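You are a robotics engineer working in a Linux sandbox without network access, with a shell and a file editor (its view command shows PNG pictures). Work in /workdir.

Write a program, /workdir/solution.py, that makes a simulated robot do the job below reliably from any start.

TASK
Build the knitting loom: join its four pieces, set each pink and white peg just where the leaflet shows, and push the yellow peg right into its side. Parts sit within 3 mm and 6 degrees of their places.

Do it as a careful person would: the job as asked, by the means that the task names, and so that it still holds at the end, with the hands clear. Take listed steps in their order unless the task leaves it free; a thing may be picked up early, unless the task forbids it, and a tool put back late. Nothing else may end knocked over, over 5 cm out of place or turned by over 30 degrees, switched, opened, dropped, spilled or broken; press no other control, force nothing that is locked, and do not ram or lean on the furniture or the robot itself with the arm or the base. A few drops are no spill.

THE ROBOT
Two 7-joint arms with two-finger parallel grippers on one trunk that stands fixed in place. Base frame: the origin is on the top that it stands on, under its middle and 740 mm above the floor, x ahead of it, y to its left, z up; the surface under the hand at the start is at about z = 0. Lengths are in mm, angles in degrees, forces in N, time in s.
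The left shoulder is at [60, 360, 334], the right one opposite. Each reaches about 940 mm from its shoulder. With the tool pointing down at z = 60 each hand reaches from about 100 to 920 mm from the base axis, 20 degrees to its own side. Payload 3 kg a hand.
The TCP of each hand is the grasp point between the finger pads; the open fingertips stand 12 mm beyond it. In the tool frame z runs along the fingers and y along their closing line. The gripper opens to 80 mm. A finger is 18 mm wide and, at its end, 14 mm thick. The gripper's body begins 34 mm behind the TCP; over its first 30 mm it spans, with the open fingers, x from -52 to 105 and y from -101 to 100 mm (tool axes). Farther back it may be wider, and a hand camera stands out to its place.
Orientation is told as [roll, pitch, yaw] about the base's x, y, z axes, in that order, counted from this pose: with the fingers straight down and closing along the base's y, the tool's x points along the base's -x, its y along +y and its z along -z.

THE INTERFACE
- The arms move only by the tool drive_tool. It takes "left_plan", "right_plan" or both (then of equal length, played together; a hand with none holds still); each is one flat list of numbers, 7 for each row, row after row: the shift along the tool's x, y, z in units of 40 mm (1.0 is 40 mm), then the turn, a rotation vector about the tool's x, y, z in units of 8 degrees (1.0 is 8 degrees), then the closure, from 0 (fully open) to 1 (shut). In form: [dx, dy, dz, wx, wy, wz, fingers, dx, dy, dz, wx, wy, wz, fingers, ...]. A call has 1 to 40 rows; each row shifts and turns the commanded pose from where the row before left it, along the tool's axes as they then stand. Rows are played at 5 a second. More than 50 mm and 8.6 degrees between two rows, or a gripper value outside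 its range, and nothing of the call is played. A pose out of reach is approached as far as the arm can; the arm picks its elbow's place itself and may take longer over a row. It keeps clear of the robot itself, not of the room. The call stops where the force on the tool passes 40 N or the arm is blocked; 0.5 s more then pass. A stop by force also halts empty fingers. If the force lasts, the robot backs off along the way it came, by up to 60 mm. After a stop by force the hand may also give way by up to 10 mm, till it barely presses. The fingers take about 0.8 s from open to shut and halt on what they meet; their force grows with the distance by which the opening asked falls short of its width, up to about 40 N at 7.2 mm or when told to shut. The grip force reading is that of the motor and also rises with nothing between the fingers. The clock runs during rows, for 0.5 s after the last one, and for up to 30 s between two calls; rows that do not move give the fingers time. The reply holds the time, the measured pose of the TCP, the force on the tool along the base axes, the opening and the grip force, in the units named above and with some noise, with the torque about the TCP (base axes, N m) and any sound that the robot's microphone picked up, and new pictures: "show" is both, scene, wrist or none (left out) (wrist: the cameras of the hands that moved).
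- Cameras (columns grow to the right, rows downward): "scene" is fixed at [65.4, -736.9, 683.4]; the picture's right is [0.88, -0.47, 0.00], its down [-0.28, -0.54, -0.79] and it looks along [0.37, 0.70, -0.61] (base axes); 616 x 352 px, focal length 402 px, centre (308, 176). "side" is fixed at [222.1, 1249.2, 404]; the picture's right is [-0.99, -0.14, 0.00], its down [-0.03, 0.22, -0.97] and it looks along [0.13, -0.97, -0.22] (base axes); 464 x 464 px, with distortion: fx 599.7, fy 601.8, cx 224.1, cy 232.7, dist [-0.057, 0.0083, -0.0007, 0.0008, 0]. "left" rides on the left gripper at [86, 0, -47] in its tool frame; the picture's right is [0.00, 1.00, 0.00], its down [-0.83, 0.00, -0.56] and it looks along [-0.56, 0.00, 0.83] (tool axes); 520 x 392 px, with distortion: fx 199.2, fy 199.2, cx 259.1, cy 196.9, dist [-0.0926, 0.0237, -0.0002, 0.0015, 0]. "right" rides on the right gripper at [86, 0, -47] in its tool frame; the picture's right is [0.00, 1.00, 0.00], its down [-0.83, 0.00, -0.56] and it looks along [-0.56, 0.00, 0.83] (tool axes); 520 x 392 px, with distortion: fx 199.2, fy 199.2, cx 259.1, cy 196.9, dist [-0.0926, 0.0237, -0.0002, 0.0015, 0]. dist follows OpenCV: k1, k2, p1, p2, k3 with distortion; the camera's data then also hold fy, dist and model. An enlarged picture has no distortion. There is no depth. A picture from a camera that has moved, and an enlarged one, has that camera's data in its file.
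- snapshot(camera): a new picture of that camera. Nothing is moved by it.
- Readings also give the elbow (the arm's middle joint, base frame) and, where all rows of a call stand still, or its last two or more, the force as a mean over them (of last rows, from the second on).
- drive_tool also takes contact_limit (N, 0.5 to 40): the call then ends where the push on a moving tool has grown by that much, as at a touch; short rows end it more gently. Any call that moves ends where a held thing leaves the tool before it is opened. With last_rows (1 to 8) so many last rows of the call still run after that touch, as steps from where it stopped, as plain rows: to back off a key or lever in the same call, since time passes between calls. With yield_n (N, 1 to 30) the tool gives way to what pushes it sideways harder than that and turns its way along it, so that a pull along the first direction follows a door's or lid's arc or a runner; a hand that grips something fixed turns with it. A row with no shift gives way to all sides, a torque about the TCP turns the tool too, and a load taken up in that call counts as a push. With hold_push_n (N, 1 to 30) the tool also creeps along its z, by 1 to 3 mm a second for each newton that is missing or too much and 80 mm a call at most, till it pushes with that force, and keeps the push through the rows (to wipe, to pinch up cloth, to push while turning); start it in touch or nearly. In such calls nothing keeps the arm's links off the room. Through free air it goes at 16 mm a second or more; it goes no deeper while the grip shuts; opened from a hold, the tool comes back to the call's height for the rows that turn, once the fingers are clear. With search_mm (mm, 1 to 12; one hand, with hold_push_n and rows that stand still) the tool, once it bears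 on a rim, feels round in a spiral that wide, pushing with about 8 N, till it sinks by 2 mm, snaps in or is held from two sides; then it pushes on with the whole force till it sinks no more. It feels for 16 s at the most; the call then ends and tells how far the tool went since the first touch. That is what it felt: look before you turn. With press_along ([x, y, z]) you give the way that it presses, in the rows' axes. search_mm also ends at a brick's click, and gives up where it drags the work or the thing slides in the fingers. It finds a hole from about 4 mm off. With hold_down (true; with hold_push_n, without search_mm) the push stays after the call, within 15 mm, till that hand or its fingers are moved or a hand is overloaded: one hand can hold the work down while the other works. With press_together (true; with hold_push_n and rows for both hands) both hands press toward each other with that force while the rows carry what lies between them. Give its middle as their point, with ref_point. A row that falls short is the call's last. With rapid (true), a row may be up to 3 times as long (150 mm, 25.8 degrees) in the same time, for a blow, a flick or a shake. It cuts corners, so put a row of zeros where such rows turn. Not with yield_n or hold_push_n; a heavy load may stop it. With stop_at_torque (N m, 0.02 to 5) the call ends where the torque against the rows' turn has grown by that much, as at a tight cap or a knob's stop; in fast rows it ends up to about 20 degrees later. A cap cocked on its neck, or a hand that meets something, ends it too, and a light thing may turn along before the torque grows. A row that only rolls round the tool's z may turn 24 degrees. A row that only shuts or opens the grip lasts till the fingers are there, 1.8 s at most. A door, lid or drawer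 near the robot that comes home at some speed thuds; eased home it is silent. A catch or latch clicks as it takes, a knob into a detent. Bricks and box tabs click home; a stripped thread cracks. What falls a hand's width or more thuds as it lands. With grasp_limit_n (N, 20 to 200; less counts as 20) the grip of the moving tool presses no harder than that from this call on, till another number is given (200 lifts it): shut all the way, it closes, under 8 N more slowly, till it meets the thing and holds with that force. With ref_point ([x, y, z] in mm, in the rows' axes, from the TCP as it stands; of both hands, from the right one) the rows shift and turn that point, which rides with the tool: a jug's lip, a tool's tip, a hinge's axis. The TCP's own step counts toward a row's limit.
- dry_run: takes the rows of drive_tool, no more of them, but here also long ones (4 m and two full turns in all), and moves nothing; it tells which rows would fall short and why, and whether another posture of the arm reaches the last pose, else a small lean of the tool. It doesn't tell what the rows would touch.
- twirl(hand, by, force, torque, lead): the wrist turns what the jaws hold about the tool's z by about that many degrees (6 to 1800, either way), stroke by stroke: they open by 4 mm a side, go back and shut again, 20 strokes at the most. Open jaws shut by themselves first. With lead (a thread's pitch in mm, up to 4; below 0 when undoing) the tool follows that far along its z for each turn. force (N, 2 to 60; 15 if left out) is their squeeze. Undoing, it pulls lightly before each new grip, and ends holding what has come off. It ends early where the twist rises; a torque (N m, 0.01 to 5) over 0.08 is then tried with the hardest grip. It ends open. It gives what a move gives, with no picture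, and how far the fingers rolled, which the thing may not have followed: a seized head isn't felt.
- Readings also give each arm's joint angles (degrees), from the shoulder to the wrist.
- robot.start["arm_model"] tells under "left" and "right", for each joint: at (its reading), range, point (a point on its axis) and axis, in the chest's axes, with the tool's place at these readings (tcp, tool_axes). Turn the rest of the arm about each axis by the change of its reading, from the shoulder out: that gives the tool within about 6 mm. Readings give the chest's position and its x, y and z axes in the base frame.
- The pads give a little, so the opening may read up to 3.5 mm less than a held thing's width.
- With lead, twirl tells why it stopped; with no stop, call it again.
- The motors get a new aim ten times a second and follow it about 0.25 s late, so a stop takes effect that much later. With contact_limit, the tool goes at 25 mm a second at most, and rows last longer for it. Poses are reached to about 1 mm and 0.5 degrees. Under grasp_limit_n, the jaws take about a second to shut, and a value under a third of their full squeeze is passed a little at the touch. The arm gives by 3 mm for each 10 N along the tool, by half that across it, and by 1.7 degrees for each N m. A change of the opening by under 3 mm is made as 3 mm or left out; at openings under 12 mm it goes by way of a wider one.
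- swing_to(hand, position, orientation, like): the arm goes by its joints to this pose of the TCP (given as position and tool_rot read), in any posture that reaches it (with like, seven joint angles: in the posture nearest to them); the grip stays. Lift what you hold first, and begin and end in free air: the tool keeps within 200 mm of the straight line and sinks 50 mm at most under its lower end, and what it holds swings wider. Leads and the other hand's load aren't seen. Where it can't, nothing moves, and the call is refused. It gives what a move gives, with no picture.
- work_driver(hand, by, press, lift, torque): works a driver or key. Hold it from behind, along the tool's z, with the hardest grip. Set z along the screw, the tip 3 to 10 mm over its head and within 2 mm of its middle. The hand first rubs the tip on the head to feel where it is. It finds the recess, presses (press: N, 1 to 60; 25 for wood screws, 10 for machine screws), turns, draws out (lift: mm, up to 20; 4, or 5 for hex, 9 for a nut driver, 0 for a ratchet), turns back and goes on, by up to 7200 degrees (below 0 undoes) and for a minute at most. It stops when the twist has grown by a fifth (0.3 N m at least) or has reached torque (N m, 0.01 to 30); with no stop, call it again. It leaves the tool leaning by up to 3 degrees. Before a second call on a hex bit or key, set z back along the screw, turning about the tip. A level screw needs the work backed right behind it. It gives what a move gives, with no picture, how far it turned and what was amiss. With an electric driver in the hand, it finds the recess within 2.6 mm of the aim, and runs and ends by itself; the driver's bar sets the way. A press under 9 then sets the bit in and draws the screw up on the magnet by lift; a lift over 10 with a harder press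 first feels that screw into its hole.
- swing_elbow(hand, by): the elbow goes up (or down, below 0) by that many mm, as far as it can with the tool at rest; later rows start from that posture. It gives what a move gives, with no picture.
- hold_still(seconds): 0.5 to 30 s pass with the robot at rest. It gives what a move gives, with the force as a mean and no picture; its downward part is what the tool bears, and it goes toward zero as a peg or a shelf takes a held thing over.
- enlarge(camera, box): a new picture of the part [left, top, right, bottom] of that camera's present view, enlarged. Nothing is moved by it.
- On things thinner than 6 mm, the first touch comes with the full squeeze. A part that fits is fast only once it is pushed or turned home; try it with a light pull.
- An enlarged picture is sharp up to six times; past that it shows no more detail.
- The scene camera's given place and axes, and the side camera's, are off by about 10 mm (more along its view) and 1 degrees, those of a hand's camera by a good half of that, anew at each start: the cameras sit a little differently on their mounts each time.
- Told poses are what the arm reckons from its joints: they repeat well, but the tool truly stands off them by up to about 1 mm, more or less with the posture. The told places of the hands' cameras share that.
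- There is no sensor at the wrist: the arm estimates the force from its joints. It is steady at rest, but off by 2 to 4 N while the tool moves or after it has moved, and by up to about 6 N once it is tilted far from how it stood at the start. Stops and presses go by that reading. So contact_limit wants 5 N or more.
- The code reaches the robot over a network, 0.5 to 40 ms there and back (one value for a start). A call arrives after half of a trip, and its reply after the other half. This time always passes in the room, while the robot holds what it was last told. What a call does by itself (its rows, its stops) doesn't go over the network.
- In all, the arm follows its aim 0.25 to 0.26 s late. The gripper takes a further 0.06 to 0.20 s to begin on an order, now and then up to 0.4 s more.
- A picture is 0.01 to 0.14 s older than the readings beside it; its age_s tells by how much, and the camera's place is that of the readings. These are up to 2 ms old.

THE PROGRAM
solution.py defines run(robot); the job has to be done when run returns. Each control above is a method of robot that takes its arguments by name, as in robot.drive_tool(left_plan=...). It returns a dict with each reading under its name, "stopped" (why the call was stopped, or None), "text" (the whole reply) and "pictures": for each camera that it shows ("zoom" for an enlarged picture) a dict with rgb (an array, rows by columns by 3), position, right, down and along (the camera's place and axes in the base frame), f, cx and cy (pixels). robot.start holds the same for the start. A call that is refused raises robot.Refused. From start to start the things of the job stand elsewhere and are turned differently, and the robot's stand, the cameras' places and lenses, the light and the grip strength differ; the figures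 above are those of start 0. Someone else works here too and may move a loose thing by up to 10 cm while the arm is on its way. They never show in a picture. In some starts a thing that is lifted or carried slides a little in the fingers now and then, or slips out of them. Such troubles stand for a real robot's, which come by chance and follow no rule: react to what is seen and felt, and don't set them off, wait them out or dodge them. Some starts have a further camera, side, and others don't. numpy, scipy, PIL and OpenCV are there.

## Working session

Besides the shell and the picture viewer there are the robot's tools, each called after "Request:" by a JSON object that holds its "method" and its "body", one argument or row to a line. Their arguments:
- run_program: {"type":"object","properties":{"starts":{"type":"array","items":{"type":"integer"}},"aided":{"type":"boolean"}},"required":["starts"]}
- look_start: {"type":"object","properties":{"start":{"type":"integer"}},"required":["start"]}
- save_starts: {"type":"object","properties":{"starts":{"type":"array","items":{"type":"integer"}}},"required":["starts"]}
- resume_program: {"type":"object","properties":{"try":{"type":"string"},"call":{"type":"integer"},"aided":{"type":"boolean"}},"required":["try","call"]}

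Start 0 reads:
clock: 0.0
left_position: [553.1, 87.5, 345.1]
left_tool_rot: [0.0, 0.0, 0.0]
left_wrist_force: [0.0, 0.0, 0.0]
left_wrist_torque: [0.0, 0.0, 0.0]
left_gripper_width: 79.9
left_grasp_force: 0.1
left_joint angles: [21.9, 2.1, 7.1, 114.0, -0.3, 63.9, 29.1]
left_elbow: [143.0, 315.9, 647.1]
right_position: [491.0, -396.7, 293.8]
right_tool_rot: [0.0, 0.1, 0.0]
right_wrist_force: [0.0, 0.0, 0.0]
right_wrist_torque: [0.0, 0.0, 0.0]
right_gripper_width: 79.9
right_grasp_force: 0.1
right_joint angles: [-6.5, -17.1, 1.6, 143.1, 0.6, 54.1, -5.3]
right_elbow: [46.0, -355.9, 660.2]
chest position: [0.0, -0.1, 334.0]
chest axes: [[1.0, 0.0, 0.0], [0.0, 1.0, 0.0], [0.0, 0.0, 1.0]]
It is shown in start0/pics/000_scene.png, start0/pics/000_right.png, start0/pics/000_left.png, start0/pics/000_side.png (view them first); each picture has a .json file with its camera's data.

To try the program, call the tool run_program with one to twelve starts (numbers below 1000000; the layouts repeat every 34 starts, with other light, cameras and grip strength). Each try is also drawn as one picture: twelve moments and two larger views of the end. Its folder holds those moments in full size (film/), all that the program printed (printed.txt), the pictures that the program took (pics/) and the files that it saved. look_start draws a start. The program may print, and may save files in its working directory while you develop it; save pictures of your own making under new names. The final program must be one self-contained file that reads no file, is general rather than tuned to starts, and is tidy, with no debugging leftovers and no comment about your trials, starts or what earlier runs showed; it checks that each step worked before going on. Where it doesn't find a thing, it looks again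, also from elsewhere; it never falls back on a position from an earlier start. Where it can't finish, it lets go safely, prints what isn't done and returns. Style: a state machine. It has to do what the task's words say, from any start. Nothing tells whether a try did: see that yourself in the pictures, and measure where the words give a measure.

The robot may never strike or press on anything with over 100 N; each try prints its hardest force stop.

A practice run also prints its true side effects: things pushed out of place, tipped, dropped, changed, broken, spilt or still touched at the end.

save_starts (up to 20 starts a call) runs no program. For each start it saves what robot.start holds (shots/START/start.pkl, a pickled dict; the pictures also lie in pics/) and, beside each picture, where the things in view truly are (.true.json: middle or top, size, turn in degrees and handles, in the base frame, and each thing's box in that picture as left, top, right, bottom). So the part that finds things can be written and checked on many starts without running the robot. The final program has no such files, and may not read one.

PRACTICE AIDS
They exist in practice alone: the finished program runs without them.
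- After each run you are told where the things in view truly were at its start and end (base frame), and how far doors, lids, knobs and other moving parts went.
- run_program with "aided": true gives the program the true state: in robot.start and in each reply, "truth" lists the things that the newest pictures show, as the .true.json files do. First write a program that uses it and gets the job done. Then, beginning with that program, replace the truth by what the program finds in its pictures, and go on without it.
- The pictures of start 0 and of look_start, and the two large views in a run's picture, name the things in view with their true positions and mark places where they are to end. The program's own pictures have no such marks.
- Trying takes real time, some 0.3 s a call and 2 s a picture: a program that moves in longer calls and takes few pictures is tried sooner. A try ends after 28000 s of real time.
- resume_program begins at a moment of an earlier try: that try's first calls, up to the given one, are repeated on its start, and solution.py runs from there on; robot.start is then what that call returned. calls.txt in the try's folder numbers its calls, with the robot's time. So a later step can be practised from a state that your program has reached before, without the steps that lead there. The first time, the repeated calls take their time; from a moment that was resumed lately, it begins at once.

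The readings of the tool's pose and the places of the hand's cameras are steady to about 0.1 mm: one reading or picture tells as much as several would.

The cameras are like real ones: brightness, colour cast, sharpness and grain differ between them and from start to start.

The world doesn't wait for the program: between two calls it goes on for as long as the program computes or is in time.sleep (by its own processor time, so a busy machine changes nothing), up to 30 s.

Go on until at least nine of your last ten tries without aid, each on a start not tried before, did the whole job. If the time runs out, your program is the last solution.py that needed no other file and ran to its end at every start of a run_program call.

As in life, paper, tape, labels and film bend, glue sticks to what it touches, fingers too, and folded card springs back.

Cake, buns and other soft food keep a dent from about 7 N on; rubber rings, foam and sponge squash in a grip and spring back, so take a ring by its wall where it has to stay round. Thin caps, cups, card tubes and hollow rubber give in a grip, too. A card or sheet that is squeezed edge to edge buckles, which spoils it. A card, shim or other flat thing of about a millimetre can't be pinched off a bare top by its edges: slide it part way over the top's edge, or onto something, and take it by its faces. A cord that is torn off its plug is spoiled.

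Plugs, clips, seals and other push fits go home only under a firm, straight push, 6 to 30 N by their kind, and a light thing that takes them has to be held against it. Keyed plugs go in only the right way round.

```bash
cd /workdir; ls -laR . | head -50; cat start0/pics/*.json; nproc; free -g; python3 -c "import cv2, scipy, numpy; print(cv2.__version__, scipy.__version__, numpy.__version__)"
```

```text
.:
total 16
drwxr-xr-x  4 agent agent 4096 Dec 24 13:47 .
drwxr-xr-x 22 root  root  4096 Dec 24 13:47 ..
drwxr-xr-x  2 agent agent 4096 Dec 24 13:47 pics
drwxr-xr-x  3 agent agent 4096 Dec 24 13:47 start0

./pics:
total 8
drwxr-xr-x 2 agent agent 4096 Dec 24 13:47 .
drwxr-xr-x 4 agent agent 4096 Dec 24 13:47 ..

./start0:
total 12
drwxr-xr-x 3 agent agent 4096 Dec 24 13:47 .
drwxr-xr-x 4 agent agent 4096 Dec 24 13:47 ..
drwxr-xr-x 2 agent agent 4096 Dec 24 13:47 pics

./start0/pics:
total 1204
drwxr-xr-x 2 agent agent   4096 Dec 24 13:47 .
drwxr-xr-x 3 agent agent   4096 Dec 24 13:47 ..
-rw-r--r-- 1 agent agent    268 Jan  1  1970 000_left.json
-rw-r--r-- 1 agent agent 279682 Jan  1  1970 000_left.png
-rw-r--r-- 1 agent agent    273 Jan  1  1970 000_right.json
-rw-r--r-- 1 agent agent 241169 Jan  1  1970 000_right.png
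-rw-r--r-- 1 agent agent    194 Jan  1  1970 000_scene.json
-rw-r--r-- 1 agent agent 335378 Jan  1  1970 000_scene.png
-rw-r--r-- 1 agent agent    273 Jan  1  1970 000_side.json
-rw-r--r-- 1 agent agent 347170 Jan  1  1970 000_side.png
{"position": [466.8, 87.6, 392.5], "right": [-0.0003, 1.0, -0.0003], "down": [0.8268, 0.0004, 0.5624], "along": [0.5624, 0.0, -0.8268], "f": 199.2, "cx": 259.1, "cy": 196.9, "fy": 199.2, "dist": [-0.0926, 0.0237, -0.0002, 0.0015, 0], "model": "radial", "age_s": 0.044}{"position": [405.3, -396.0, 341.1], "right": [-0.0003, 1.0, -0.0002], "down": [0.8274, 0.0003, 0.5616], "along": [0.5616, 0.0001, -0.8274], "f": 199.2, "cx": 259.1, "cy": 196.9, "fy": 199.2, "dist": [-0.0926, 0.0237, -0.0002, 0.0015, 0], "model": "radial", "age_s": 0.041}{"position": [65.4, -736.9, 683.4], "right": [0.8847, -0.4662, 0.0], "down": [-0.2839, -0.5387, -0.7932], "along": [0.3698, 0.7017, -0.609], "f": 401.8, "cx": 308.0, "cy": 176.0, "age_s": 0.024}{"position": [222.1, 1249.2, 404.0], "right": [-0.9904, -0.138, 0.0], "down": [-0.031, 0.2223, -0.9745], "along": [0.1345, -0.9652, -0.2244], "f": 599.7, "cx": 224.1, "cy": 232.7, "fy": 601.8, "dist": [-0.057, 0.0083, -0.0007, 0.0008, 0], "model": "radial", "age_s": 0.025}2
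               total        used        free      shared  buff/cache   available
Mem:               3           0           3           0           0           3
Swap:              0           0           0
4.12.0 1.16.1 2.3.5
```

View /workdir/start0/pics/000_scene.png

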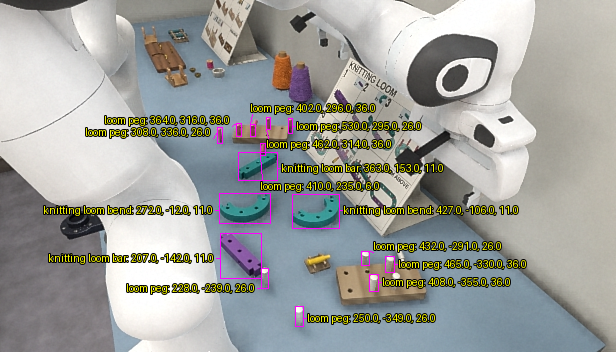

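View /workdir/start0/pics/000_right.png

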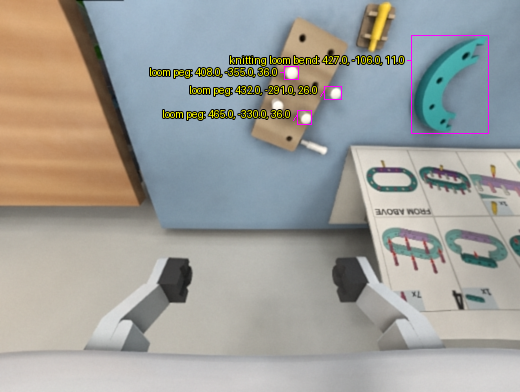

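View /workdir/start0/pics/000_left.png

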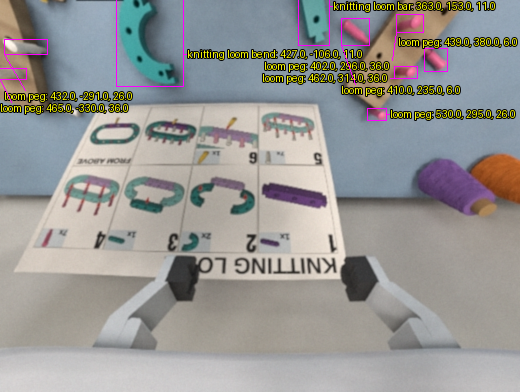

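View /workdir/start0/pics/000_side.png

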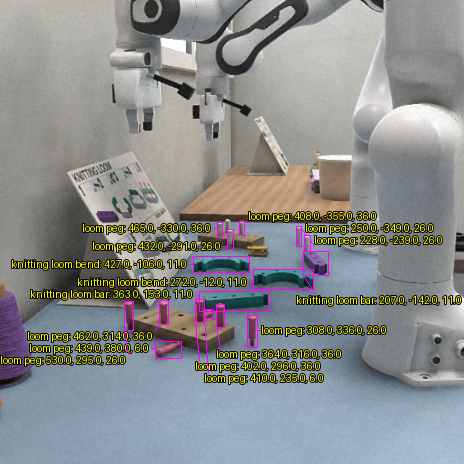

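Request:
{"method": "save_starts", "body": {
  "starts": [0,1,2,3,4,5,6,7,8,9,10,11,12,13,14,15,16,17,18,19]
}}

```text
shots/0: start.pkl, pics/000_scene.true.json, pics/000_right.true.json, pics/000_left.true.json, pics/000_side.true.json
shots/1: start.pkl, pics/000_scene.true.json, pics/000_right.true.json, pics/000_left.true.json, pics/000_side.true.json
shots/2: start.pkl, pics/000_scene.true.json, pics/000_right.true.json, pics/000_left.true.json, pics/000_side.true.json
shots/3: start.pkl, pics/000_scene.true.json, pics/000_right.true.json, pics/000_left.true.json, pics/000_side.true.json
shots/4: start.pkl, pics/000_scene.true.json, pics/000_right.true.json, pics/000_left.true.json, pics/000_side.true.json
shots/5: start.pkl, pics/000_scene.true.json, pics/000_right.true.json, pics/000_left.true.json, pics/000_side.true.json
shots/6: start.pkl, pics/000_scene.true.json, pics/000_right.true.json, pics/000_left.true.json, pics/000_side.true.json
shots/7: start.pkl, pics/000_scene.true.json, pics/000_right.true.json, pics/000_left.true.json, pics/000_side.true.json
shots/8: start.pkl, pics/000_scene.true.json, pics/000_right.true.json, pics/000_left.true.json, pics/000_side.true.json
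shots/9: start.pkl, pics/000_scene.true.json, pics/000_right.true.json, pics/000_left.true.json, pics/000_side.true.json
shots/10: start.pkl, pics/000_scene.true.json, pics/000_right.true.json, pics/000_left.true.json, pics/000_side.true.json
shots/11: start.pkl, pics/000_scene.true.json, pics/000_right.true.json, pics/000_left.true.json, pics/000_side.true.json
shots/12: start.pkl, pics/000_scene.true.json, pics/000_right.true.json, pics/000_left.true.json, pics/000_side.true.json
shots/13: start.pkl, pics/000_scene.true.json, pics/000_right.true.json, pics/000_left.true.json, pics/000_side.true.json
shots/14: start.pkl, pics/000_scene.true.json, pics/000_right.true.json, pics/000_left.true.json, pics/000_side.true.json
shots/15: start.pkl, pics/000_scene.true.json, pics/000_right.true.json, pics/000_left.true.json, pics/000_side.true.json
shots/16: start.pkl, pics/000_scene.true.json, pics/000_right.true.json, pics/000_left.true.json, pics/000_side.true.json
shots/17: start.pkl, pics/000_scene.true.json, pics/000_right.true.json, pics/000_left.true.json, pics/000_side.true.json
shots/18: start.pkl, pics/000_scene.true.json, pics/000_right.true.json, pics/000_left.true.json, pics/000_side.true.json
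shots/19: start.pkl, pics/000_scene.true.json, pics/000_right.true.json, pics/000_left.true.json, pics/000_side.true.json
```

```bash
cd /workdir; ls -R shots | head -40; cat shots/0/pics/*scene.true.json
```

```text
shots:
0
1
10
11
12
13
14
15
16
17
18
19
2
3
4
5
6
7
8
9

shots/0:
pics
start.pkl

shots/0/pics:
000_left.json
000_left.png
000_left.true.json
000_right.json
000_right.png
000_right.true.json
000_scene.json
000_scene.png
000_scene.true.json
000_side.json
000_side.png
000_side.true.json

{"time_s": 0.0, "things": [{"name": "knitting loom bar", "centre": [207.0, -142.0, 11.0], "size": [134.0, 30.0, 22.0], "yaw": -75.0, "tilt": 0, "foot_top_z": [0.0, 22.0], "box": [220, 233, 261, 278]}, {"name": "knitting loom bar", "centre": [363.0, 153.0, 11.0], "size": [134.0, 30.0, 22.0], "yaw": -160.0, "tilt": 0, "foot_top_z": [0.0, 22.0], "box": [238, 152, 277, 180]}, {"name": "knitting loom bend", "centre": [272.0, -12.0, 11.0], "size": [65.0, 130.0, 22.0], "yaw": -94.0, "tilt": 0, "foot_top_z": [0.0, 22.0], "box": [219, 193, 270, 223]}, {"name": "knitting loom bend", "centre": [427.0, -106.0, 11.0], "size": [65.0, 130.0, 22.0], "yaw": -80.0, "tilt": 0, "foot_top_z": [0.0, 22.0], "box": [292, 194, 339, 228]}, {"name": "loom peg", "centre": [308.0, 336.0, 26.0], "size": [15.0, 15.0, 52.0], "yaw": -92.0, "tilt": 0, "foot_top_z": [0.0, 53.0], "box": [217, 127, 222, 143]}, {"name": "loom peg", "centre": [364.0, 316.0, 36.0], "size": [15.0, 15.0, 52.0], "yaw": -118.0, "tilt": 0, "foot_top_z": [10.0, 63.0], "box": [236, 123, 241, 136]}, {"name": "loom peg", "centre": [439.0, 380.0, 6.0], "size": [15.0, 15.0, 52.0], "yaw": 162.0, "tilt": 88, "foot_top_z": [-3.0, 16.0]}, {"name": "loom peg", "centre": [402.0, 296.0, 36.0], "size": [15.0, 15.0, 52.0], "yaw": -118.0, "tilt": 0,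 "foot_top_z": [10.0, 63.0], "box": [250, 124, 255, 136]}, {"name": "loom peg", "centre": [462.0, 314.0, 36.0], "size": [15.0, 15.0, 52.0], "yaw": -118.0, "tilt": 0, "foot_top_z": [10.0, 63.0], "box": [266, 117, 270, 129]}, {"name": "loom peg", "centre": [410.0, 235.0, 6.0], "size": [15.0, 15.0, 52.0], "yaw": 152.0, "tilt": 88, "foot_top_z": [-3.0, 16.0], "box": [260, 143, 265, 155]}, {"name": "loom peg", "centre": [530.0, 295.0, 26.0], "size": [15.0, 15.0, 52.0], "yaw": 170.0, "tilt": 0, "foot_top_z": [0.0, 53.0], "box": [288, 118, 292, 133]}, {"name": "loom peg", "centre": [228.0, -239.0, 26.0], "size": [15.0, 15.0, 52.0], "yaw": 178.0, "tilt": 0, "foot_top_z": [0.0, 53.0], "box": [261, 268, 268, 288]}, {"name": "loom peg", "centre": [250.0, -349.0, 26.0], "size": [15.0, 15.0, 52.0], "yaw": 96.0, "tilt": 0, "foot_top_z": [0.0, 53.0], "box": [295, 306, 303, 326]}, {"name": "loom peg", "centre": [432.0, -291.0, 26.0], "size": [15.0, 15.0, 52.0], "yaw": 61.0, "tilt": 0, "foot_top_z": [0.0, 53.0], "box": [361, 251, 369, 265]}, {"name": "loom peg", "centre": [408.0, -355.0, 36.0], "size": [15.0, 15.0, 52.0], "yaw": -111.0, "tilt": 0, "foot_top_z": [10.0, 63.0], "box": [369, 274, 378, 291]}, {"name": "loom peg", "centre": [465.0, -330.0, 36.0], "size": [15.0, 15.0, 52.0], "yaw": -111.0, "tilt": 0, "foot_top_z": [10.0, 63.0], "box": [385, 256, 394, 272]}]}
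```

Request:
{"method": "save_starts", "body": {
  "starts": [20,21,22,23,24,25,26,27,28,29,30,31,32,33]
}}

```text
shots/20: start.pkl, pics/000_scene.true.json, pics/000_right.true.json, pics/000_left.true.json, pics/000_side.true.json
shots/21: start.pkl, pics/000_scene.true.json, pics/000_right.true.json, pics/000_left.true.json, pics/000_side.true.json
shots/22: start.pkl, pics/000_scene.true.json, pics/000_right.true.json, pics/000_left.true.json, pics/000_side.true.json
shots/23: start.pkl, pics/000_scene.true.json, pics/000_right.true.json, pics/000_left.true.json, pics/000_side.true.json
shots/24: start.pkl, pics/000_scene.true.json, pics/000_right.true.json, pics/000_left.true.json, pics/000_side.true.json
shots/25: start.pkl, pics/000_scene.true.json, pics/000_right.true.json, pics/000_left.true.json, pics/000_side.true.json
shots/26: start.pkl, pics/000_scene.true.json, pics/000_right.true.json, pics/000_left.true.json, pics/000_side.true.json
shots/27: start.pkl, pics/000_scene.true.json, pics/000_right.true.json, pics/000_left.true.json, pics/000_side.true.json
shots/28: start.pkl, pics/000_scene.true.json, pics/000_right.true.json, pics/000_left.true.json, pics/000_side.true.json
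shots/29: start.pkl, pics/000_scene.true.json, pics/000_right.true.json, pics/000_left.true.json, pics/000_side.true.json
shots/30: start.pkl, pics/000_scene.true.json, pics/000_right.true.json, pics/000_left.true.json, pics/000_side.true.json
shots/31: start.pkl, pics/000_scene.true.json, pics/000_right.true.json, pics/000_left.true.json, pics/000_side.true.json
shots/32: start.pkl, pics/000_scene.true.json, pics/000_right.true.json, pics/000_left.true.json, pics/000_side.true.json
shots/33: start.pkl, pics/000_scene.true.json, pics/000_right.true.json, pics/000_left.true.json, pics/000_side.true.json
```

```bash
cd /workdir; python3 -c "
import pickle
d=pickle.load(open('shots/0/start.pkl','rb'))
for k,v in d.items():
    if k=='pictures':
        for c,p in v.items(): print(c,{a:(b if a!='rgb' else b.shape) for a,b in p.items()})
    else: print(repr(k),v)
"
python3 -c "
import cv2,numpy as np
for k in range(2):
    ims=[cv2.imread(f'shots/{i}/pics/000_scene.png') for i in range(k*9,k*9+9)]
    print([i.shape for i in ims])
    ims=[cv2.resize(i,(616,352)) for i in ims]
    cv2.imwrite(f'pics/m{k}.png',np.vstack([np.hstack(ims[j*3:j*3+3]) for j in range(3)]))
"
```

```text
'stopped' None
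'text' clock: 0.0
left_position: [553.1, 87.5, 345.1]
left_tool_rot: [0.0, 0.0, 0.0]
left_wrist_force: [0.0, 0.0, 0.0]
left_wrist_torque: [0.0, 0.0, 0.0]
left_gripper_width: 79.9
left_grasp_force: 0.1
left_joint angles: [21.9, 2.1, 7.1, 114.0, -0.3, 63.9, 29.1]
left_elbow: [143.0, 315.9, 647.1]
right_position: [491.0, -396.7, 293.8]
right_tool_rot: [0.0, 0.1, 0.0]
right_wrist_force: [0.0, 0.0, 0.0]
right_wrist_torque: [0.0, 0.0, 0.0]
right_gripper_width: 79.9
right_grasp_force: 0.1
right_joint angles: [-6.5, -17.1, 1.6, 143.1, 0.6, 54.1, -5.3]
right_elbow: [46.0, -355.9, 660.2]
chest position: [0.0, -0.1, 334.0]
chest axes: [[1.0, 0.0, 0.0], [0.0, 1.0, 0.0], [0.0, 0.0, 1.0]]
'clock' 0.0
'left_position' [553.1, 87.5, 345.1]
'left_tool_rot' [0.0, 0.0, 0.0]
'left_wrist_force' [0.0, 0.0, 0.0]
'left_wrist_torque' [0.0, 0.0, 0.0]
'left_gripper_width' 79.9
'left_grasp_force' 0.1
'left_joint angles' [21.9, 2.1, 7.1, 114.0, -0.3, 63.9, 29.1]
'left_elbow' [143.0, 315.9, 647.1]
'right_position' [491.0, -396.7, 293.8]
'right_tool_rot' [0.0, 0.1, 0.0]
'right_wrist_force' [0.0, 0.0, 0.0]
'right_wrist_torque' [0.0, 0.0, 0.0]
'right_gripper_width' 79.9
'right_grasp_force' 0.1
'right_joint angles' [-6.5, -17.1, 1.6, 143.1, 0.6, 54.1, -5.3]
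'right_elbow' [46.0, -355.9, 660.2]
'chest position' [0.0, -0.1, 334.0]
'chest axes' [[1.0, 0.0, 0.0], [0.0, 1.0, 0.0], [0.0, 0.0, 1.0]]
scene {'position': array([  65.4, -736.9,  683.4]), 'right': array([ 0.8847, -0.4662,  0.    ]), 'down': array([-0.2839, -0.5387, -0.7932]), 'along': array([ 0.3698,  0.7017, -0.609 ]), 'f': 401.8, 'cx': 308.0, 'cy': 176.0, 'age_s': 0.024, 'rgb': (352, 616, 3)}
right {'position': array([ 405.3, -396. ,  341.1]), 'right': array([-3.e-04,  1.e+00, -2.e-04]), 'down': array([8.274e-01, 3.000e-04, 5.616e-01]), 'along': array([ 5.616e-01,  1.000e-04, -8.274e-01]), 'f': 199.2, 'cx': 259.1, 'cy': 196.9, 'fy': 199.2, 'dist': array([-0.0926,  0.0237, -0.0002,  0.0015,  0.    ]), 'model': 'radial', 'age_s': 0.041, 'rgb': (392, 520, 3)}
left {'position': array([466.8,  87.6, 392.5]), 'right': array([-3.e-04,  1.e+00, -3.e-04]), 'down': array([8.268e-01, 4.000e-04, 5.624e-01]), 'along': array([ 0.5624,  0.    , -0.8268]), 'f': 199.2, 'cx': 259.1, 'cy': 196.9, 'fy': 199.2, 'dist': array([-0.0926,  0.0237, -0.0002,  0.0015,  0.    ]), 'model': 'radial', 'age_s': 0.044, 'rgb': (392, 520, 3)}
side {'position': array([ 222.1, 1249.2,  404. ]), 'right': array([-0.9904, -0.138 ,  0.    ]), 'down': array([-0.031 ,  0.2223, -0.9745]), 'along': array([ 0.1345, -0.9652, -0.2244]), 'f': 599.7, 'cx': 224.1, 'cy': 232.7, 'fy': 601.8, 'dist': array([-0.057 ,  0.0083, -0.0007,  0.0008,  0.    ]), 'model': 'radial', 'age_s': 0.025, 'rgb': (464, 464, 3)}
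'arm_model' {'left': {'at': [21.94, 2.12, 7.07, 113.97, -0.28, 63.93, 29.14], 'range': [[-164.0, 164.0], [-99.0, 99.0], [-164.0, 164.0], [6.0, 174.0], [-164.0, 164.0], [-33.0, 179.0], [-209.0, 119.0]], 'point': [[60.0, 360.0, 0.0], [60.0, 360.0, 0.0], [70.8, 355.6, 315.8], [142.9, 315.6, 312.8], [476.1, 130.4, 218.1], [476.1, 130.4, 218.1], [553.0, 87.6, 111.1]], 'axis': [[0.0, 0.0, -1.0], [0.3736, 0.9276, 0.0], [-0.0343, 0.0138, -0.9993], [0.4849, 0.8746, -0.0046], [-0.7846, 0.4373, 0.4395], [0.4868, 0.8735, -0.0001], [0.0001, 0.0001, 1.0]], 'slides': [False, False, False, False, False, False, False], 'tcp': [553.0, 87.6, 11.1], 'tool_axes': [[-1.0, -0.0002, 0.0001], [-0.0002, 1.0, -0.0001], [-0.0001, -0.0001, -1.0]]}, 'right': {'at': [-6.49, -17.11, 1.59, 143.13, 0.59, 54.07, -5.32], 'range': [[-164.0, 164.0], [-99.0, 99.0], [-164.0, 164.0], [6.0, 174.0], [-164.0, 164.0], [-33.0, 179.0], [-209.0, 119.0]], 'point': [[60.0, -360.0, 0.0], [60.0, -360.0, 0.0], [-32.4, -349.5, 302.0], [46.2, -356.1, 326.3], [403.8, -388.5, 167.2], [403.8, -388.5, 167.2], [491.3, -396.6, 60.1]], 'axis': [[0.0, 0.0, 1.0], [0.1129, 0.9936, 0.0], [-0.2923, 0.0332, 0.9557], [0.0865, 0.9962, -0.0082], [0.8053, -0.0748, -0.5881], [0.0926, 0.9957, 0.0002], [-0.0016, 0.0003, -1.0]], 'slides': [False, False, False, False, False, False, False], 'tcp': [491.1, -396.6, -39.9], 'tool_axes': [[-1.0, -0.0002, 0.0016], [-0.0002, 1.0, 0.0003], [-0.0016, 0.0003, -1.0]]}}
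[(352, 616, 3), (352, 616, 3), (352, 616, 3), (352, 616, 3), (352, 616, 3), (352, 616, 3), (352, 616, 3), (352, 616, 3), (352, 616, 3)]
[(352, 616, 3), (352, 616, 3), (352, 616, 3), (352, 616, 3), (352, 616, 3), (352, 616, 3), (352, 616, 3), (352, 616, 3), (352, 616, 3)]
```

View /workdir/pics/m0.png

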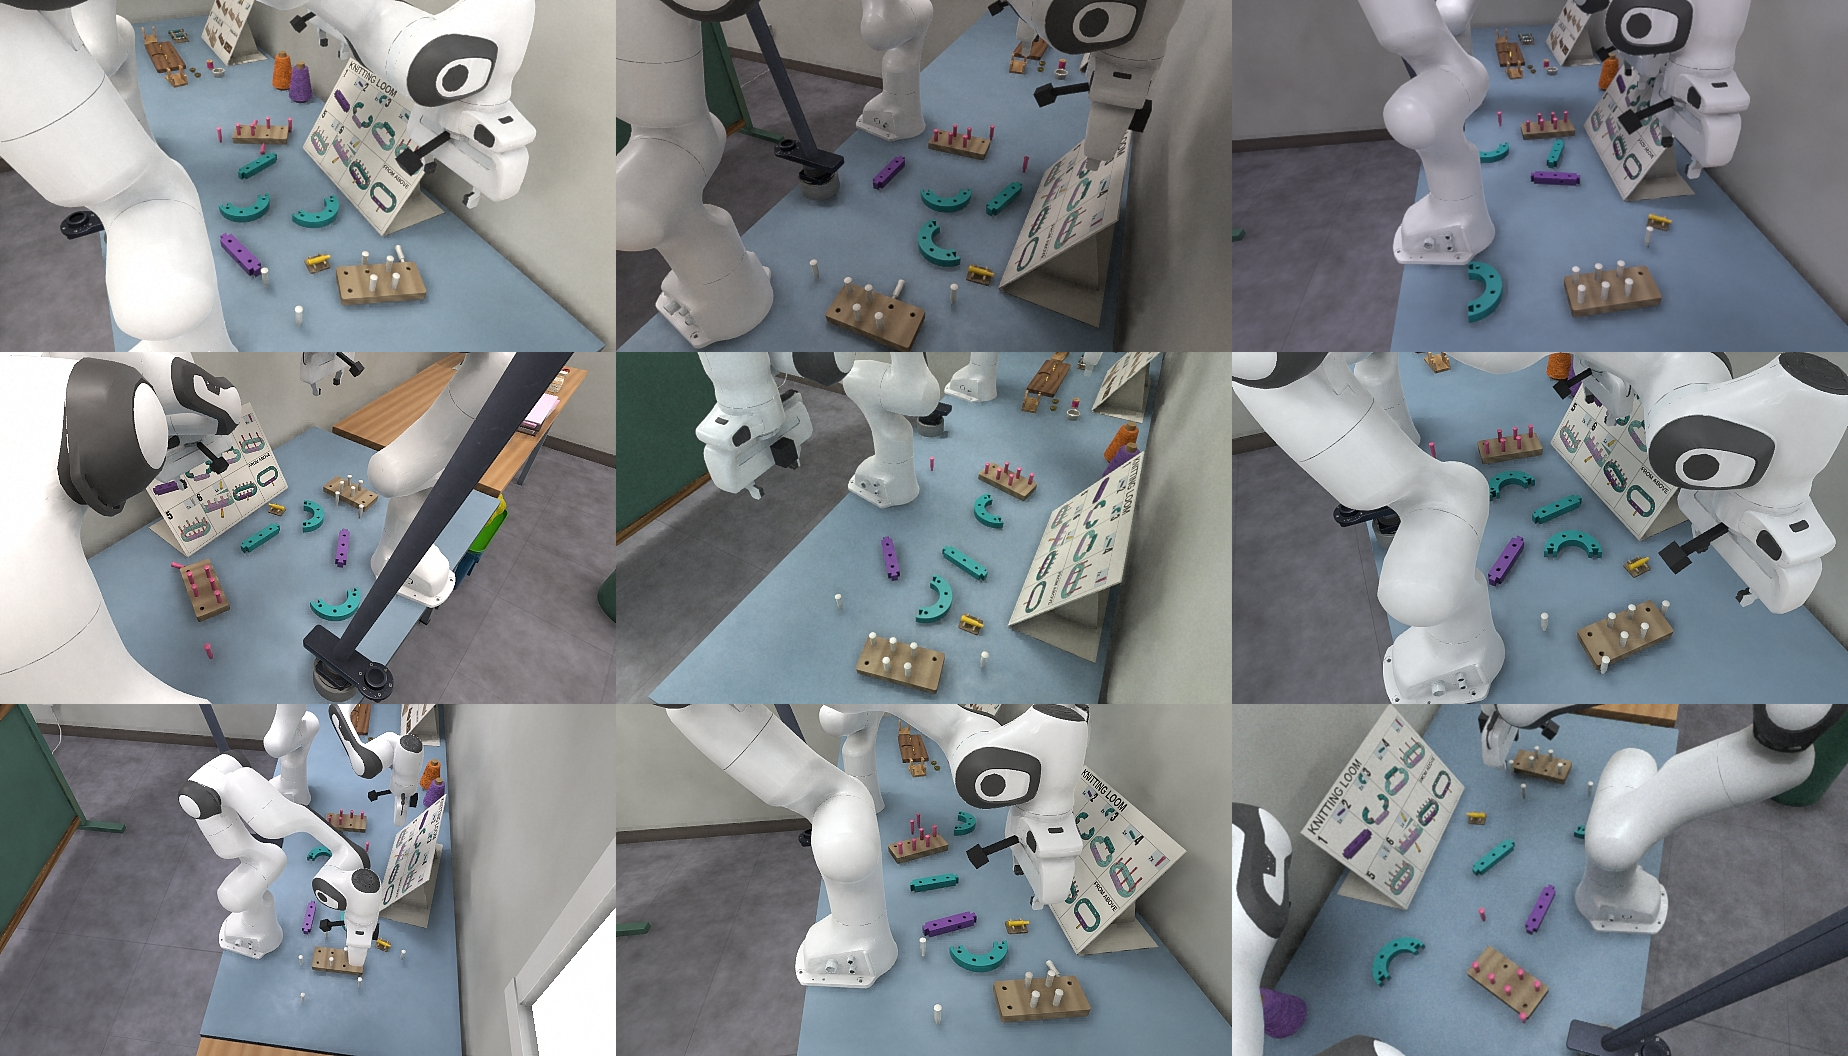

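View /workdir/pics/m1.png

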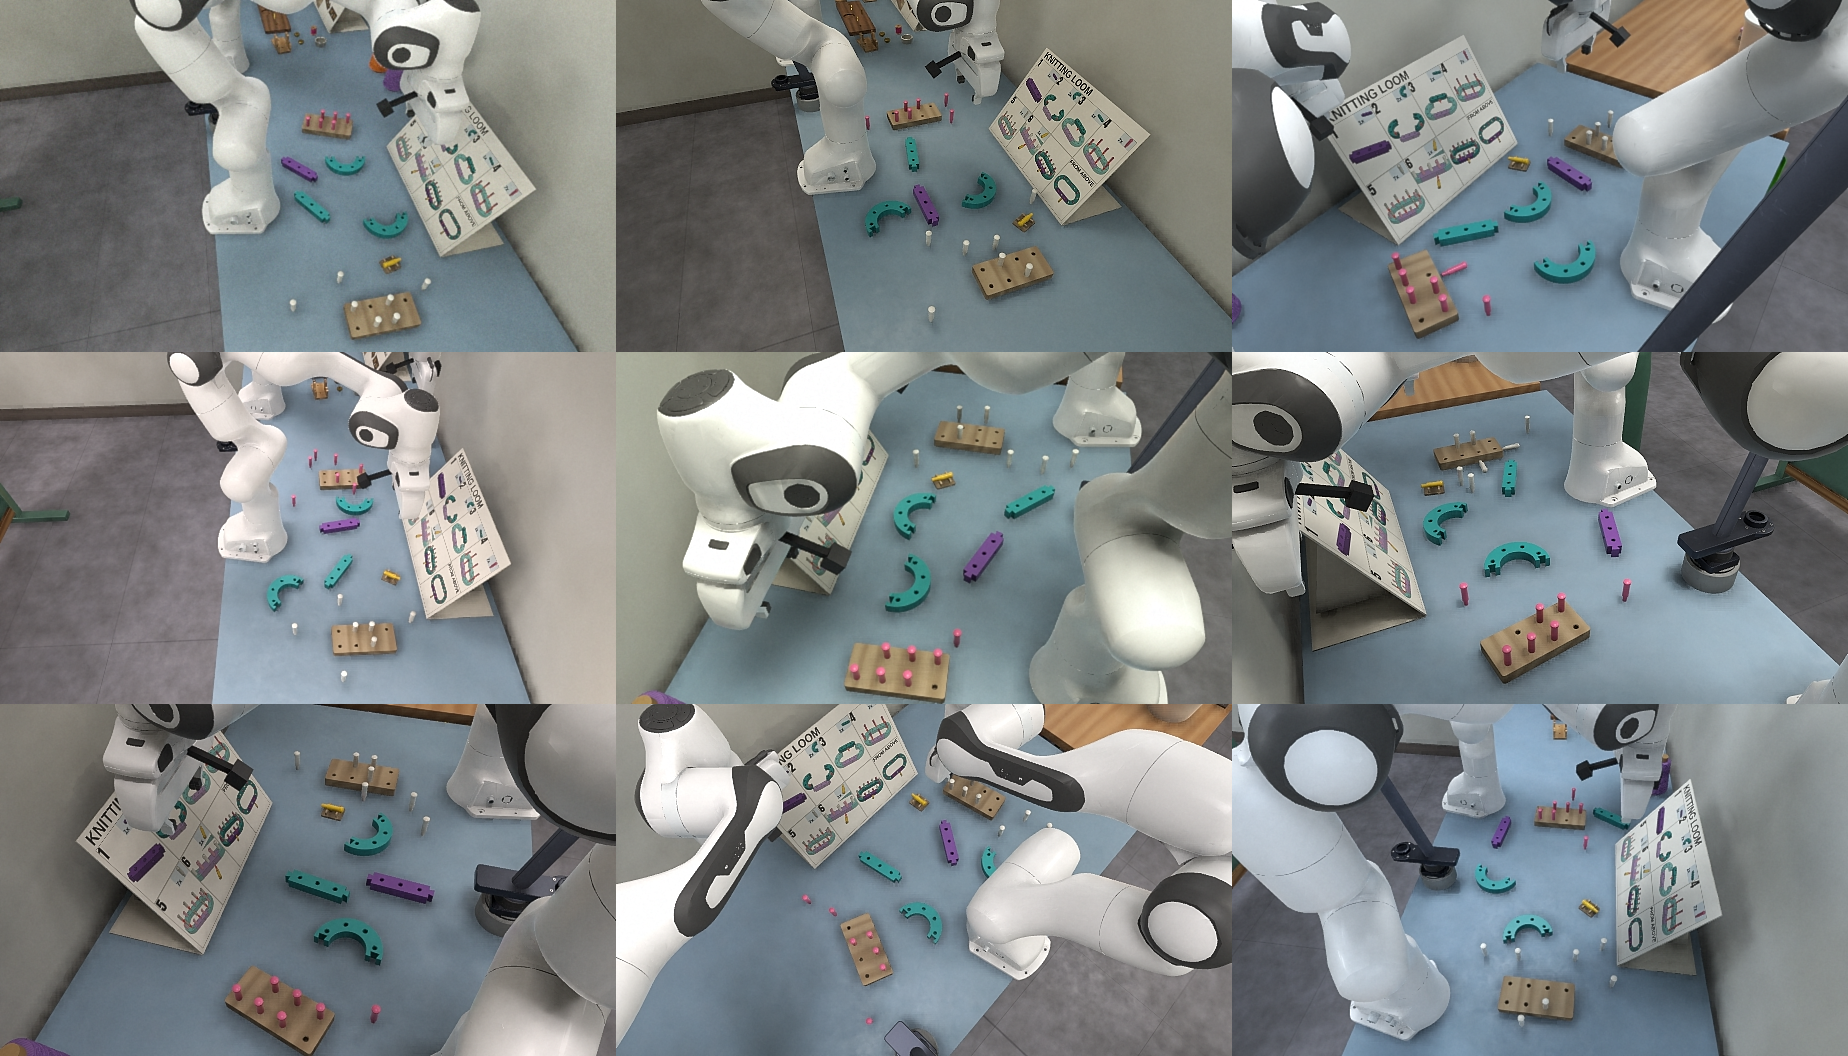

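```bash
cd /workdir; cat > tr.py <<'E'
import json,glob,pickle,numpy as np
def truth(i):
    th={}
    for f in glob.glob(f'/workdir/shots/{i}/pics/*.true.json'):
        for t in json.load(open(f))['things']:
            th[(t['name'],tuple(t.get('centre',t.get('top',[]))))]=t
    return list(th.values())
if __name__=='__main__':
  for i in range(34):
    d=pickle.load(open(f'shots/{i}/start.pkl','rb'))
    T=truth(i)
    pg=[t for t in T if t['name']=='loom peg']
    print(i,d['left_position'],d['right_position'],d['chest position'],list(d['pictures']),'pegs',len(pg),'lying',sum(t['tilt']>40 for t in pg),'rack',sum(t['centre'][2]>30 for t in pg))
    print('    ',[(t['name'][-4:],[int(x) for x in t['centre']],int(t['yaw']),t['tilt']) for t in T if t['name']!='loom peg'])
E
python3 tr.py
```

```text
0 [553.1, 87.5, 345.1] [491.0, -396.7, 293.8] [0.0, -0.1, 334.0] ['scene', 'right', 'left', 'side'] pegs 12 lying 2 rack 5
     [(' bar', [207, -142, 11], -75, 0), (' bar', [363, 153, 11], -160, 0), ('bend', [272, -12, 11], -94, 0), ('bend', [427, -106, 11], -80, 0)]
1 [426.9, 315.6, 344.6] [611.5, -30.4, 329.0] [0.0, -0.1, 334.0] ['scene', 'right', 'left', 'side'] pegs 12 lying 1 rack 8
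     [(' bar', [140, 122, 11], -95, 0), (' bar', [453, 148, 11], -108, 0), ('bend', [324, 80, 11], -64, 0), ('bend', [353, -67, 11], -131, 0)]
2 [531.7, -103.7, 248.5] [440.5, -539.5, 284.6] [0.0, -0.0, 333.8] ['scene', 'right', 'left', 'side'] pegs 12 lying 0 rack 11
     [(' bar', [307, -190, 11], -15, 0), (' bar', [334, -62, 11], 67, 0), ('bend', [141, -31, 11], -78, 0), ('bend', [102, -533, 11], -1, 0)]
3 [478.9, -78.3, 264.9] [438.0, -516.7, 351.7] [0.2, -0.2, 334.1] ['scene', 'right', 'left', 'side'] pegs 12 lying 1 rack 8
     [(' bar', [209, -313, 11], -60, 0), (' bar', [416, -192, 11], -96, 0), ('bend', [98, -144, 11], 151, 0), ('bend', [358, -365, 11], -141, 0)]
4 [485.0, -3.2, 344.5] [67.9, -779.5, 351.6] [-0.1, -0.0, 334.1] ['scene', 'right', 'left', 'side'] pegs 12 lying 0 rack 10
     [(' bar', [187, -614, 11], 130, 0), (' bar', [365, -541, 11], -15, 0), ('bend', [345, -335, 11], -142, 0), ('bend', [354, -676, 11], 7, 0)]
5 [483.7, -38.7, 245.0] [393.8, -543.9, 320.2] [0.1, 0.1, 333.8] ['scene', 'right', 'left', 'side'] pegs 12 lying 0 rack 9
     [(' bar', [205, -181, 11], -138, 0), (' bar', [374, -77, 11], 8, 0), ('bend', [293, 59, 11], 96, 0), ('bend', [359, -193, 11], 66, 0)]
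6 [485.1, -9.8, 317.6] [389.8, -510.3, 282.6] [0.0, -0.1, 334.0] ['scene', 'right', 'left', 'side'] pegs 12 lying 0 rack 7
     [(' bar', [214, -267, 11], -93, 0), (' bar', [276, -90, 11], -149, 0), ('bend', [230, 40, 11], 90, 0), ('bend', [357, -255, 11], -173, 0)]
7 [552.8, -88.3, 334.7] [363.0, -465.5, 251.3] [-0.1, 0.0, 334.1] ['scene', 'right', 'left', 'side'] pegs 12 lying 0 rack 8
     [(' bar', [261, -302, 11], 12, 0), (' bar', [246, -138, 11], 7, 0), ('bend', [397, 165, 11], -18, 0), ('bend', [311, -413, 11], -90, 0)]
8 [624.3, -10.4, 305.3] [321.7, -496.7, 302.1] [-0.2, 0.0, 334.0] ['scene', 'right', 'left', 'side'] pegs 12 lying 0 rack 8
     [(' bar', [203, -288, 11], 81, 0), (' bar', [360, -407, 11], -121, 0), ('bend', [499, -89, 11], -28, 0), ('bend', [123, -582, 11], 162, 0)]
9 [579.4, -89.0, 338.6] [439.6, -466.7, 351.7] [0.1, -0.1, 334.1] ['scene', 'right', 'left', 'side'] pegs 12 lying 0 rack 9
     [(' bar', [213, -254, 11], 132, 0), (' bar', [219, -402, 11], -57, 0), ('bend', [361, -271, 11], -101, 0), ('bend', [415, -514, 11], -90, 0)]
10 [554.6, -75.8, 326.0] [352.7, -478.6, 287.2] [0.1, 0.1, 333.9] ['scene', 'right', 'left', 'side'] pegs 12 lying 0 rack 5
     [(' bar', [215, -573, 11], 92, 0), (' bar', [244, -369, 11], -102, 0), ('bend', [378, -583, 11], -50, 0), ('bend', [101, -570, 11], 109, 0)]
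11 [619.2, -41.0, 271.1] [350.3, -505.3, 309.5] [0.1, 0.1, 334.1] ['scene', 'right', 'left', 'side'] pegs 12 lying 1 rack 7
     [(' bar', [345, -493, 11], 168, 0), (' bar', [424, -210, 11], 49, 0), ('bend', [197, -258, 11], 151, 0), ('bend', [353, -358, 11], 176, 0)]
12 [556.7, -59.1, 350.6] [418.7, -525.9, 352.7] [0.1, -0.1, 333.8] ['scene', 'right', 'left', 'side'] pegs 12 lying 0 rack 4
     [(' bar', [305, -325, 11], 8, 0), (' bar', [287, -504, 11], 53, 0), ('bend', [363, -241, 11], -97, 0), ('bend', [111, -560, 11], 138, 0)]
13 [492.6, 440.0, 285.8] [529.4, 10.2, 245.5] [0.1, 0.0, 334.0] ['scene', 'right', 'left', 'side'] pegs 12 lying 0 rack 7
     [(' bar', [244, 139, 11], -111, 0), (' bar', [165, -36, 11], 46, 0), ('bend', [421, 51, 11], -14, 0), ('bend', [368, 239, 11], 173, 0)]
14 [666.4, -19.6, 271.6] [441.1, -506.7, 275.7] [0.1, 0.1, 334.1] ['scene', 'right', 'left', 'side'] pegs 12 lying 2 rack 6
     [(' bar', [117, -179, 11], 71, 0), (' bar', [239, -461, 11], -114, 0), ('bend', [330, -187, 11], -98, 0), ('bend', [437, -360, 11], -43, 0)]
15 [528.8, 155.7, 314.2] [592.8, -278.5, 329.5] [0.1, 0.1, 334.0] ['scene', 'right', 'left', 'side'] pegs 12 lying 0 rack 8
     [(' bar', [200, -12, 11], -5, 0), (' bar', [361, 26, 11], -9, 0), ('bend', [269, 124, 11], -99, 0), ('bend', [272, -136, 11], 152, 0)]
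16 [532.0, -105.6, 336.8] [330.5, -498.9, 315.2] [0.0, -0.0, 333.9] ['scene', 'right', 'left', 'side'] pegs 12 lying 0 rack 6
     [(' bar', [304, -456, 11], 144, 0), (' bar', [394, -272, 11], -170, 0), ('bend', [203, -250, 11], -90, 0), ('bend', [152, -483, 11], 86, 0)]
17 [462.5, 443.5, 309.7] [484.7, -19.8, 349.1] [0.0, -0.0, 334.2] ['scene', 'right', 'left', 'side'] pegs 12 lying 0 rack 5
     [(' bar', [149, 201, 11], 82, 0), (' bar', [506, 309, 11], 151, 0), ('bend', [158, -6, 11], -113, 0), ('bend', [282, -145, 11], 108, 0)]
18 [555.4, -68.3, 251.7] [399.8, -452.6, 266.4] [0.0, 0.1, 334.1] ['scene', 'right', 'left', 'side'] pegs 12 lying 0 rack 6
     [(' bar', [296, -262, 11], -140, 0), (' bar', [426, -333, 11], -89, 0), ('bend', [174, -126, 11], -10, 0), ('bend', [303, -485, 11], 80, 0)]
19 [496.5, 371.6, 252.1] [554.2, -98.2, 245.1] [-0.2, 0.1, 333.8] ['scene', 'right', 'left', 'side'] pegs 12 lying 0 rack 6
     [(' bar', [277, 78, 11], -103, 0), (' bar', [268, -60, 11], 169, 0), ('bend', [240, 235, 11], 139, 0), ('bend', [401, 92, 11], 64, 0)]
20 [519.9, -31.3, 278.2] [370.0, -550.8, 265.2] [-0.1, -0.3, 334.0] ['scene', 'right', 'left', 'side'] pegs 12 lying 0 rack 4
     [(' bar', [386, -310, 11], -61, 0), (' bar', [249, -455, 11], 22, 0), ('bend', [177, -169, 11], 91, 0), ('bend', [381, -483, 11], -6, 0)]
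21 [640.1, -37.8, 270.8] [68.9, -780.2, 301.1] [0.0, -0.1, 334.0] ['scene', 'right', 'left', 'side'] pegs 12 lying 0 rack 8
     [(' bar', [278, -436, 11], -21, 0), (' bar', [384, -346, 11], 5, 0), ('bend', [229, -266, 11], -37, 0), ('bend', [134, -540, 11], -8, 0)]
22 [455.0, 167.5, 343.0] [589.5, -276.8, 248.2] [0.0, -0.1, 334.2] ['scene', 'right', 'left', 'side'] pegs 12 lying 1 rack 7
     [(' bar', [278, -88, 11], -147, 0), (' bar', [125, -3, 11], 105, 0), ('bend', [75, 182, 11], -122, 0), ('bend', [367, 83, 11], 68, 0)]
23 [553.6, -53.1, 351.5] [68.1, -780.2, 332.6] [-0.1, 0.1, 334.2] ['scene', 'right', 'left', 'side'] pegs 12 lying 0 rack 7
     [(' bar', [75, -697, 11], -103, 0), (' bar', [336, -477, 11], -68, 0), ('bend', [87, -513, 11], 51, 0), ('bend', [317, -348, 11], 90, 0)]
24 [532.1, 409.8, 306.9] [622.2, -151.2, 295.4] [-0.0, -0.0, 334.1] ['scene', 'right', 'left', 'side'] pegs 12 lying 0 rack 8
     [(' bar', [409, 32, 11], 167, 0), (' bar', [381, 181, 11], -12, 0), ('bend', [204, 127, 11], -78, 0), ('bend', [181, -5, 11], -174, 0)]
25 [485.0, -3.8, 291.2] [383.7, -475.0, 285.8] [0.0, 0.1, 334.1] ['scene', 'right', 'left', 'side'] pegs 12 lying 2 rack 8
     [(' bar', [304, -353, 11], -127, 0), (' bar', [415, -310, 11], -65, 0), ('bend', [334, -120, 11], -106, 0), ('bend', [426, -745, 11], -72, 0)]
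26 [544.9, -17.0, 246.8] [380.0, -576.5, 317.8] [0.2, 0.1, 334.0] ['scene', 'right', 'left', 'side'] pegs 12 lying 1 rack 10
     [(' bar', [271, -750, 11], 56, 0), (' bar', [315, -383, 11], 47, 0), ('bend', [531, -156, 11], -75, 0), ('bend', [177, -550, 11], 57, 0)]
27 [558.4, -41.6, 341.1] [384.2, -551.1, 304.9] [0.1, -0.1, 334.0] ['scene', 'right', 'left', 'side'] pegs 12 lying 0 rack 9
     [(' bar', [267, -272, 11], 149, 0), (' bar', [421, -222, 11], -2, 0), ('bend', [208, -164, 11], 95, 0), ('bend', [315, -430, 11], 103, 0)]
28 [604.4, 192.1, 290.6] [592.6, -329.4, 259.7] [-0.1, -0.0, 334.2] ['scene', 'right', 'left', 'side'] pegs 12 lying 0 rack 8
     [(' bar', [200, -104, 11], -38, 0), (' bar', [409, 114, 11], -166, 0), ('bend', [240, 85, 11], -69, 0), ('bend', [391, -21, 11], 168, 0)]
29 [506.7, -86.1, 287.0] [387.6, -490.2, 270.6] [0.1, -0.1, 334.1] ['scene', 'right', 'left', 'side'] pegs 12 lying 1 rack 7
     [(' bar', [307, -403, 11], 4, 0), (' bar', [219, -300, 11], 68, 0), ('bend', [233, -142, 11], -137, 0), ('bend', [379, -242, 11], -23, 0)]
30 [553.2, -84.1, 291.1] [381.4, -409.6, 334.1] [0.1, -0.2, 334.2] ['scene', 'right', 'left', 'side'] pegs 12 lying 1 rack 8
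     [(' bar', [340, -221, 11], -66, 0), (' bar', [403, -69, 11], -52, 0), ('bend', [221, -146, 11], -149, 0), ('bend', [283, -412, 11], 2, 0)]
31 [558.8, 42.5, 281.7] [561.5, -398.6, 253.2] [0.1, -0.0, 333.9] ['scene', 'right', 'left', 'side'] pegs 12 lying 0 rack 6
     [(' bar', [199, -35, 11], 126, 0), (' bar', [309, -220, 11], -146, 0), ('bend', [322, 127, 11], 91, 0), ('bend', [401, -18, 11], -3, 0)]
32 [549.2, 138.7, 310.2] [429.5, -331.8, 280.8] [-0.0, 0.0, 333.9] ['scene', 'right', 'left', 'side'] pegs 12 lying 0 rack 7
     [(' bar', [286, -61, 11], -120, 0), (' bar', [429, -40, 11], -128, 0), ('bend', [134, 102, 11], -77, 0), ('bend', [317, -242, 11], -54, 0)]
33 [557.1, 78.7, 296.8] [413.7, -342.0, 327.6] [-0.2, -0.1, 333.8] ['scene', 'right', 'left', 'side'] pegs 12 lying 1 rack 7
     [(' bar', [291, -103, 11], 81, 0), (' bar', [152, 66, 11], 75, 0), ('bend', [290, 431, 11], -94, 0), ('bend', [106, -148, 11], 61, 0)]
```

```bash
cd /workdir; cat > solution.py <<'E'
import numpy as np, cv2, pickle
def sv(n,r):
    for k,p in r['pictures'].items():
        cv2.imwrite(f'{n}_{k}.png',p['rgb'][:,:,::-1]); print(n,k,{a:(b if a!='rgb' else b.shape) for a,b in p.items()})
def run(robot):
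    print([m for m in dir(robot) if not m.startswith('_')])
    print(robot.start.get('truth'))
    sv('a',robot.enlarge(camera='scene',box=[70,30,300,250]))
    sv('b',robot.enlarge(camera='scene',box=[130,100,230,200]))
    sv('c',robot.enlarge(camera='scene',box=[200,80,300,180]))
    sv('d',robot.enlarge(camera='scene',box=[270,140,370,240]))
    sv('e',robot.enlarge(camera='scene',box=[180,210,280,310]))
    r=robot.hold_still(seconds=0.5)
    print(r)
E
```

```text
(no output)
```

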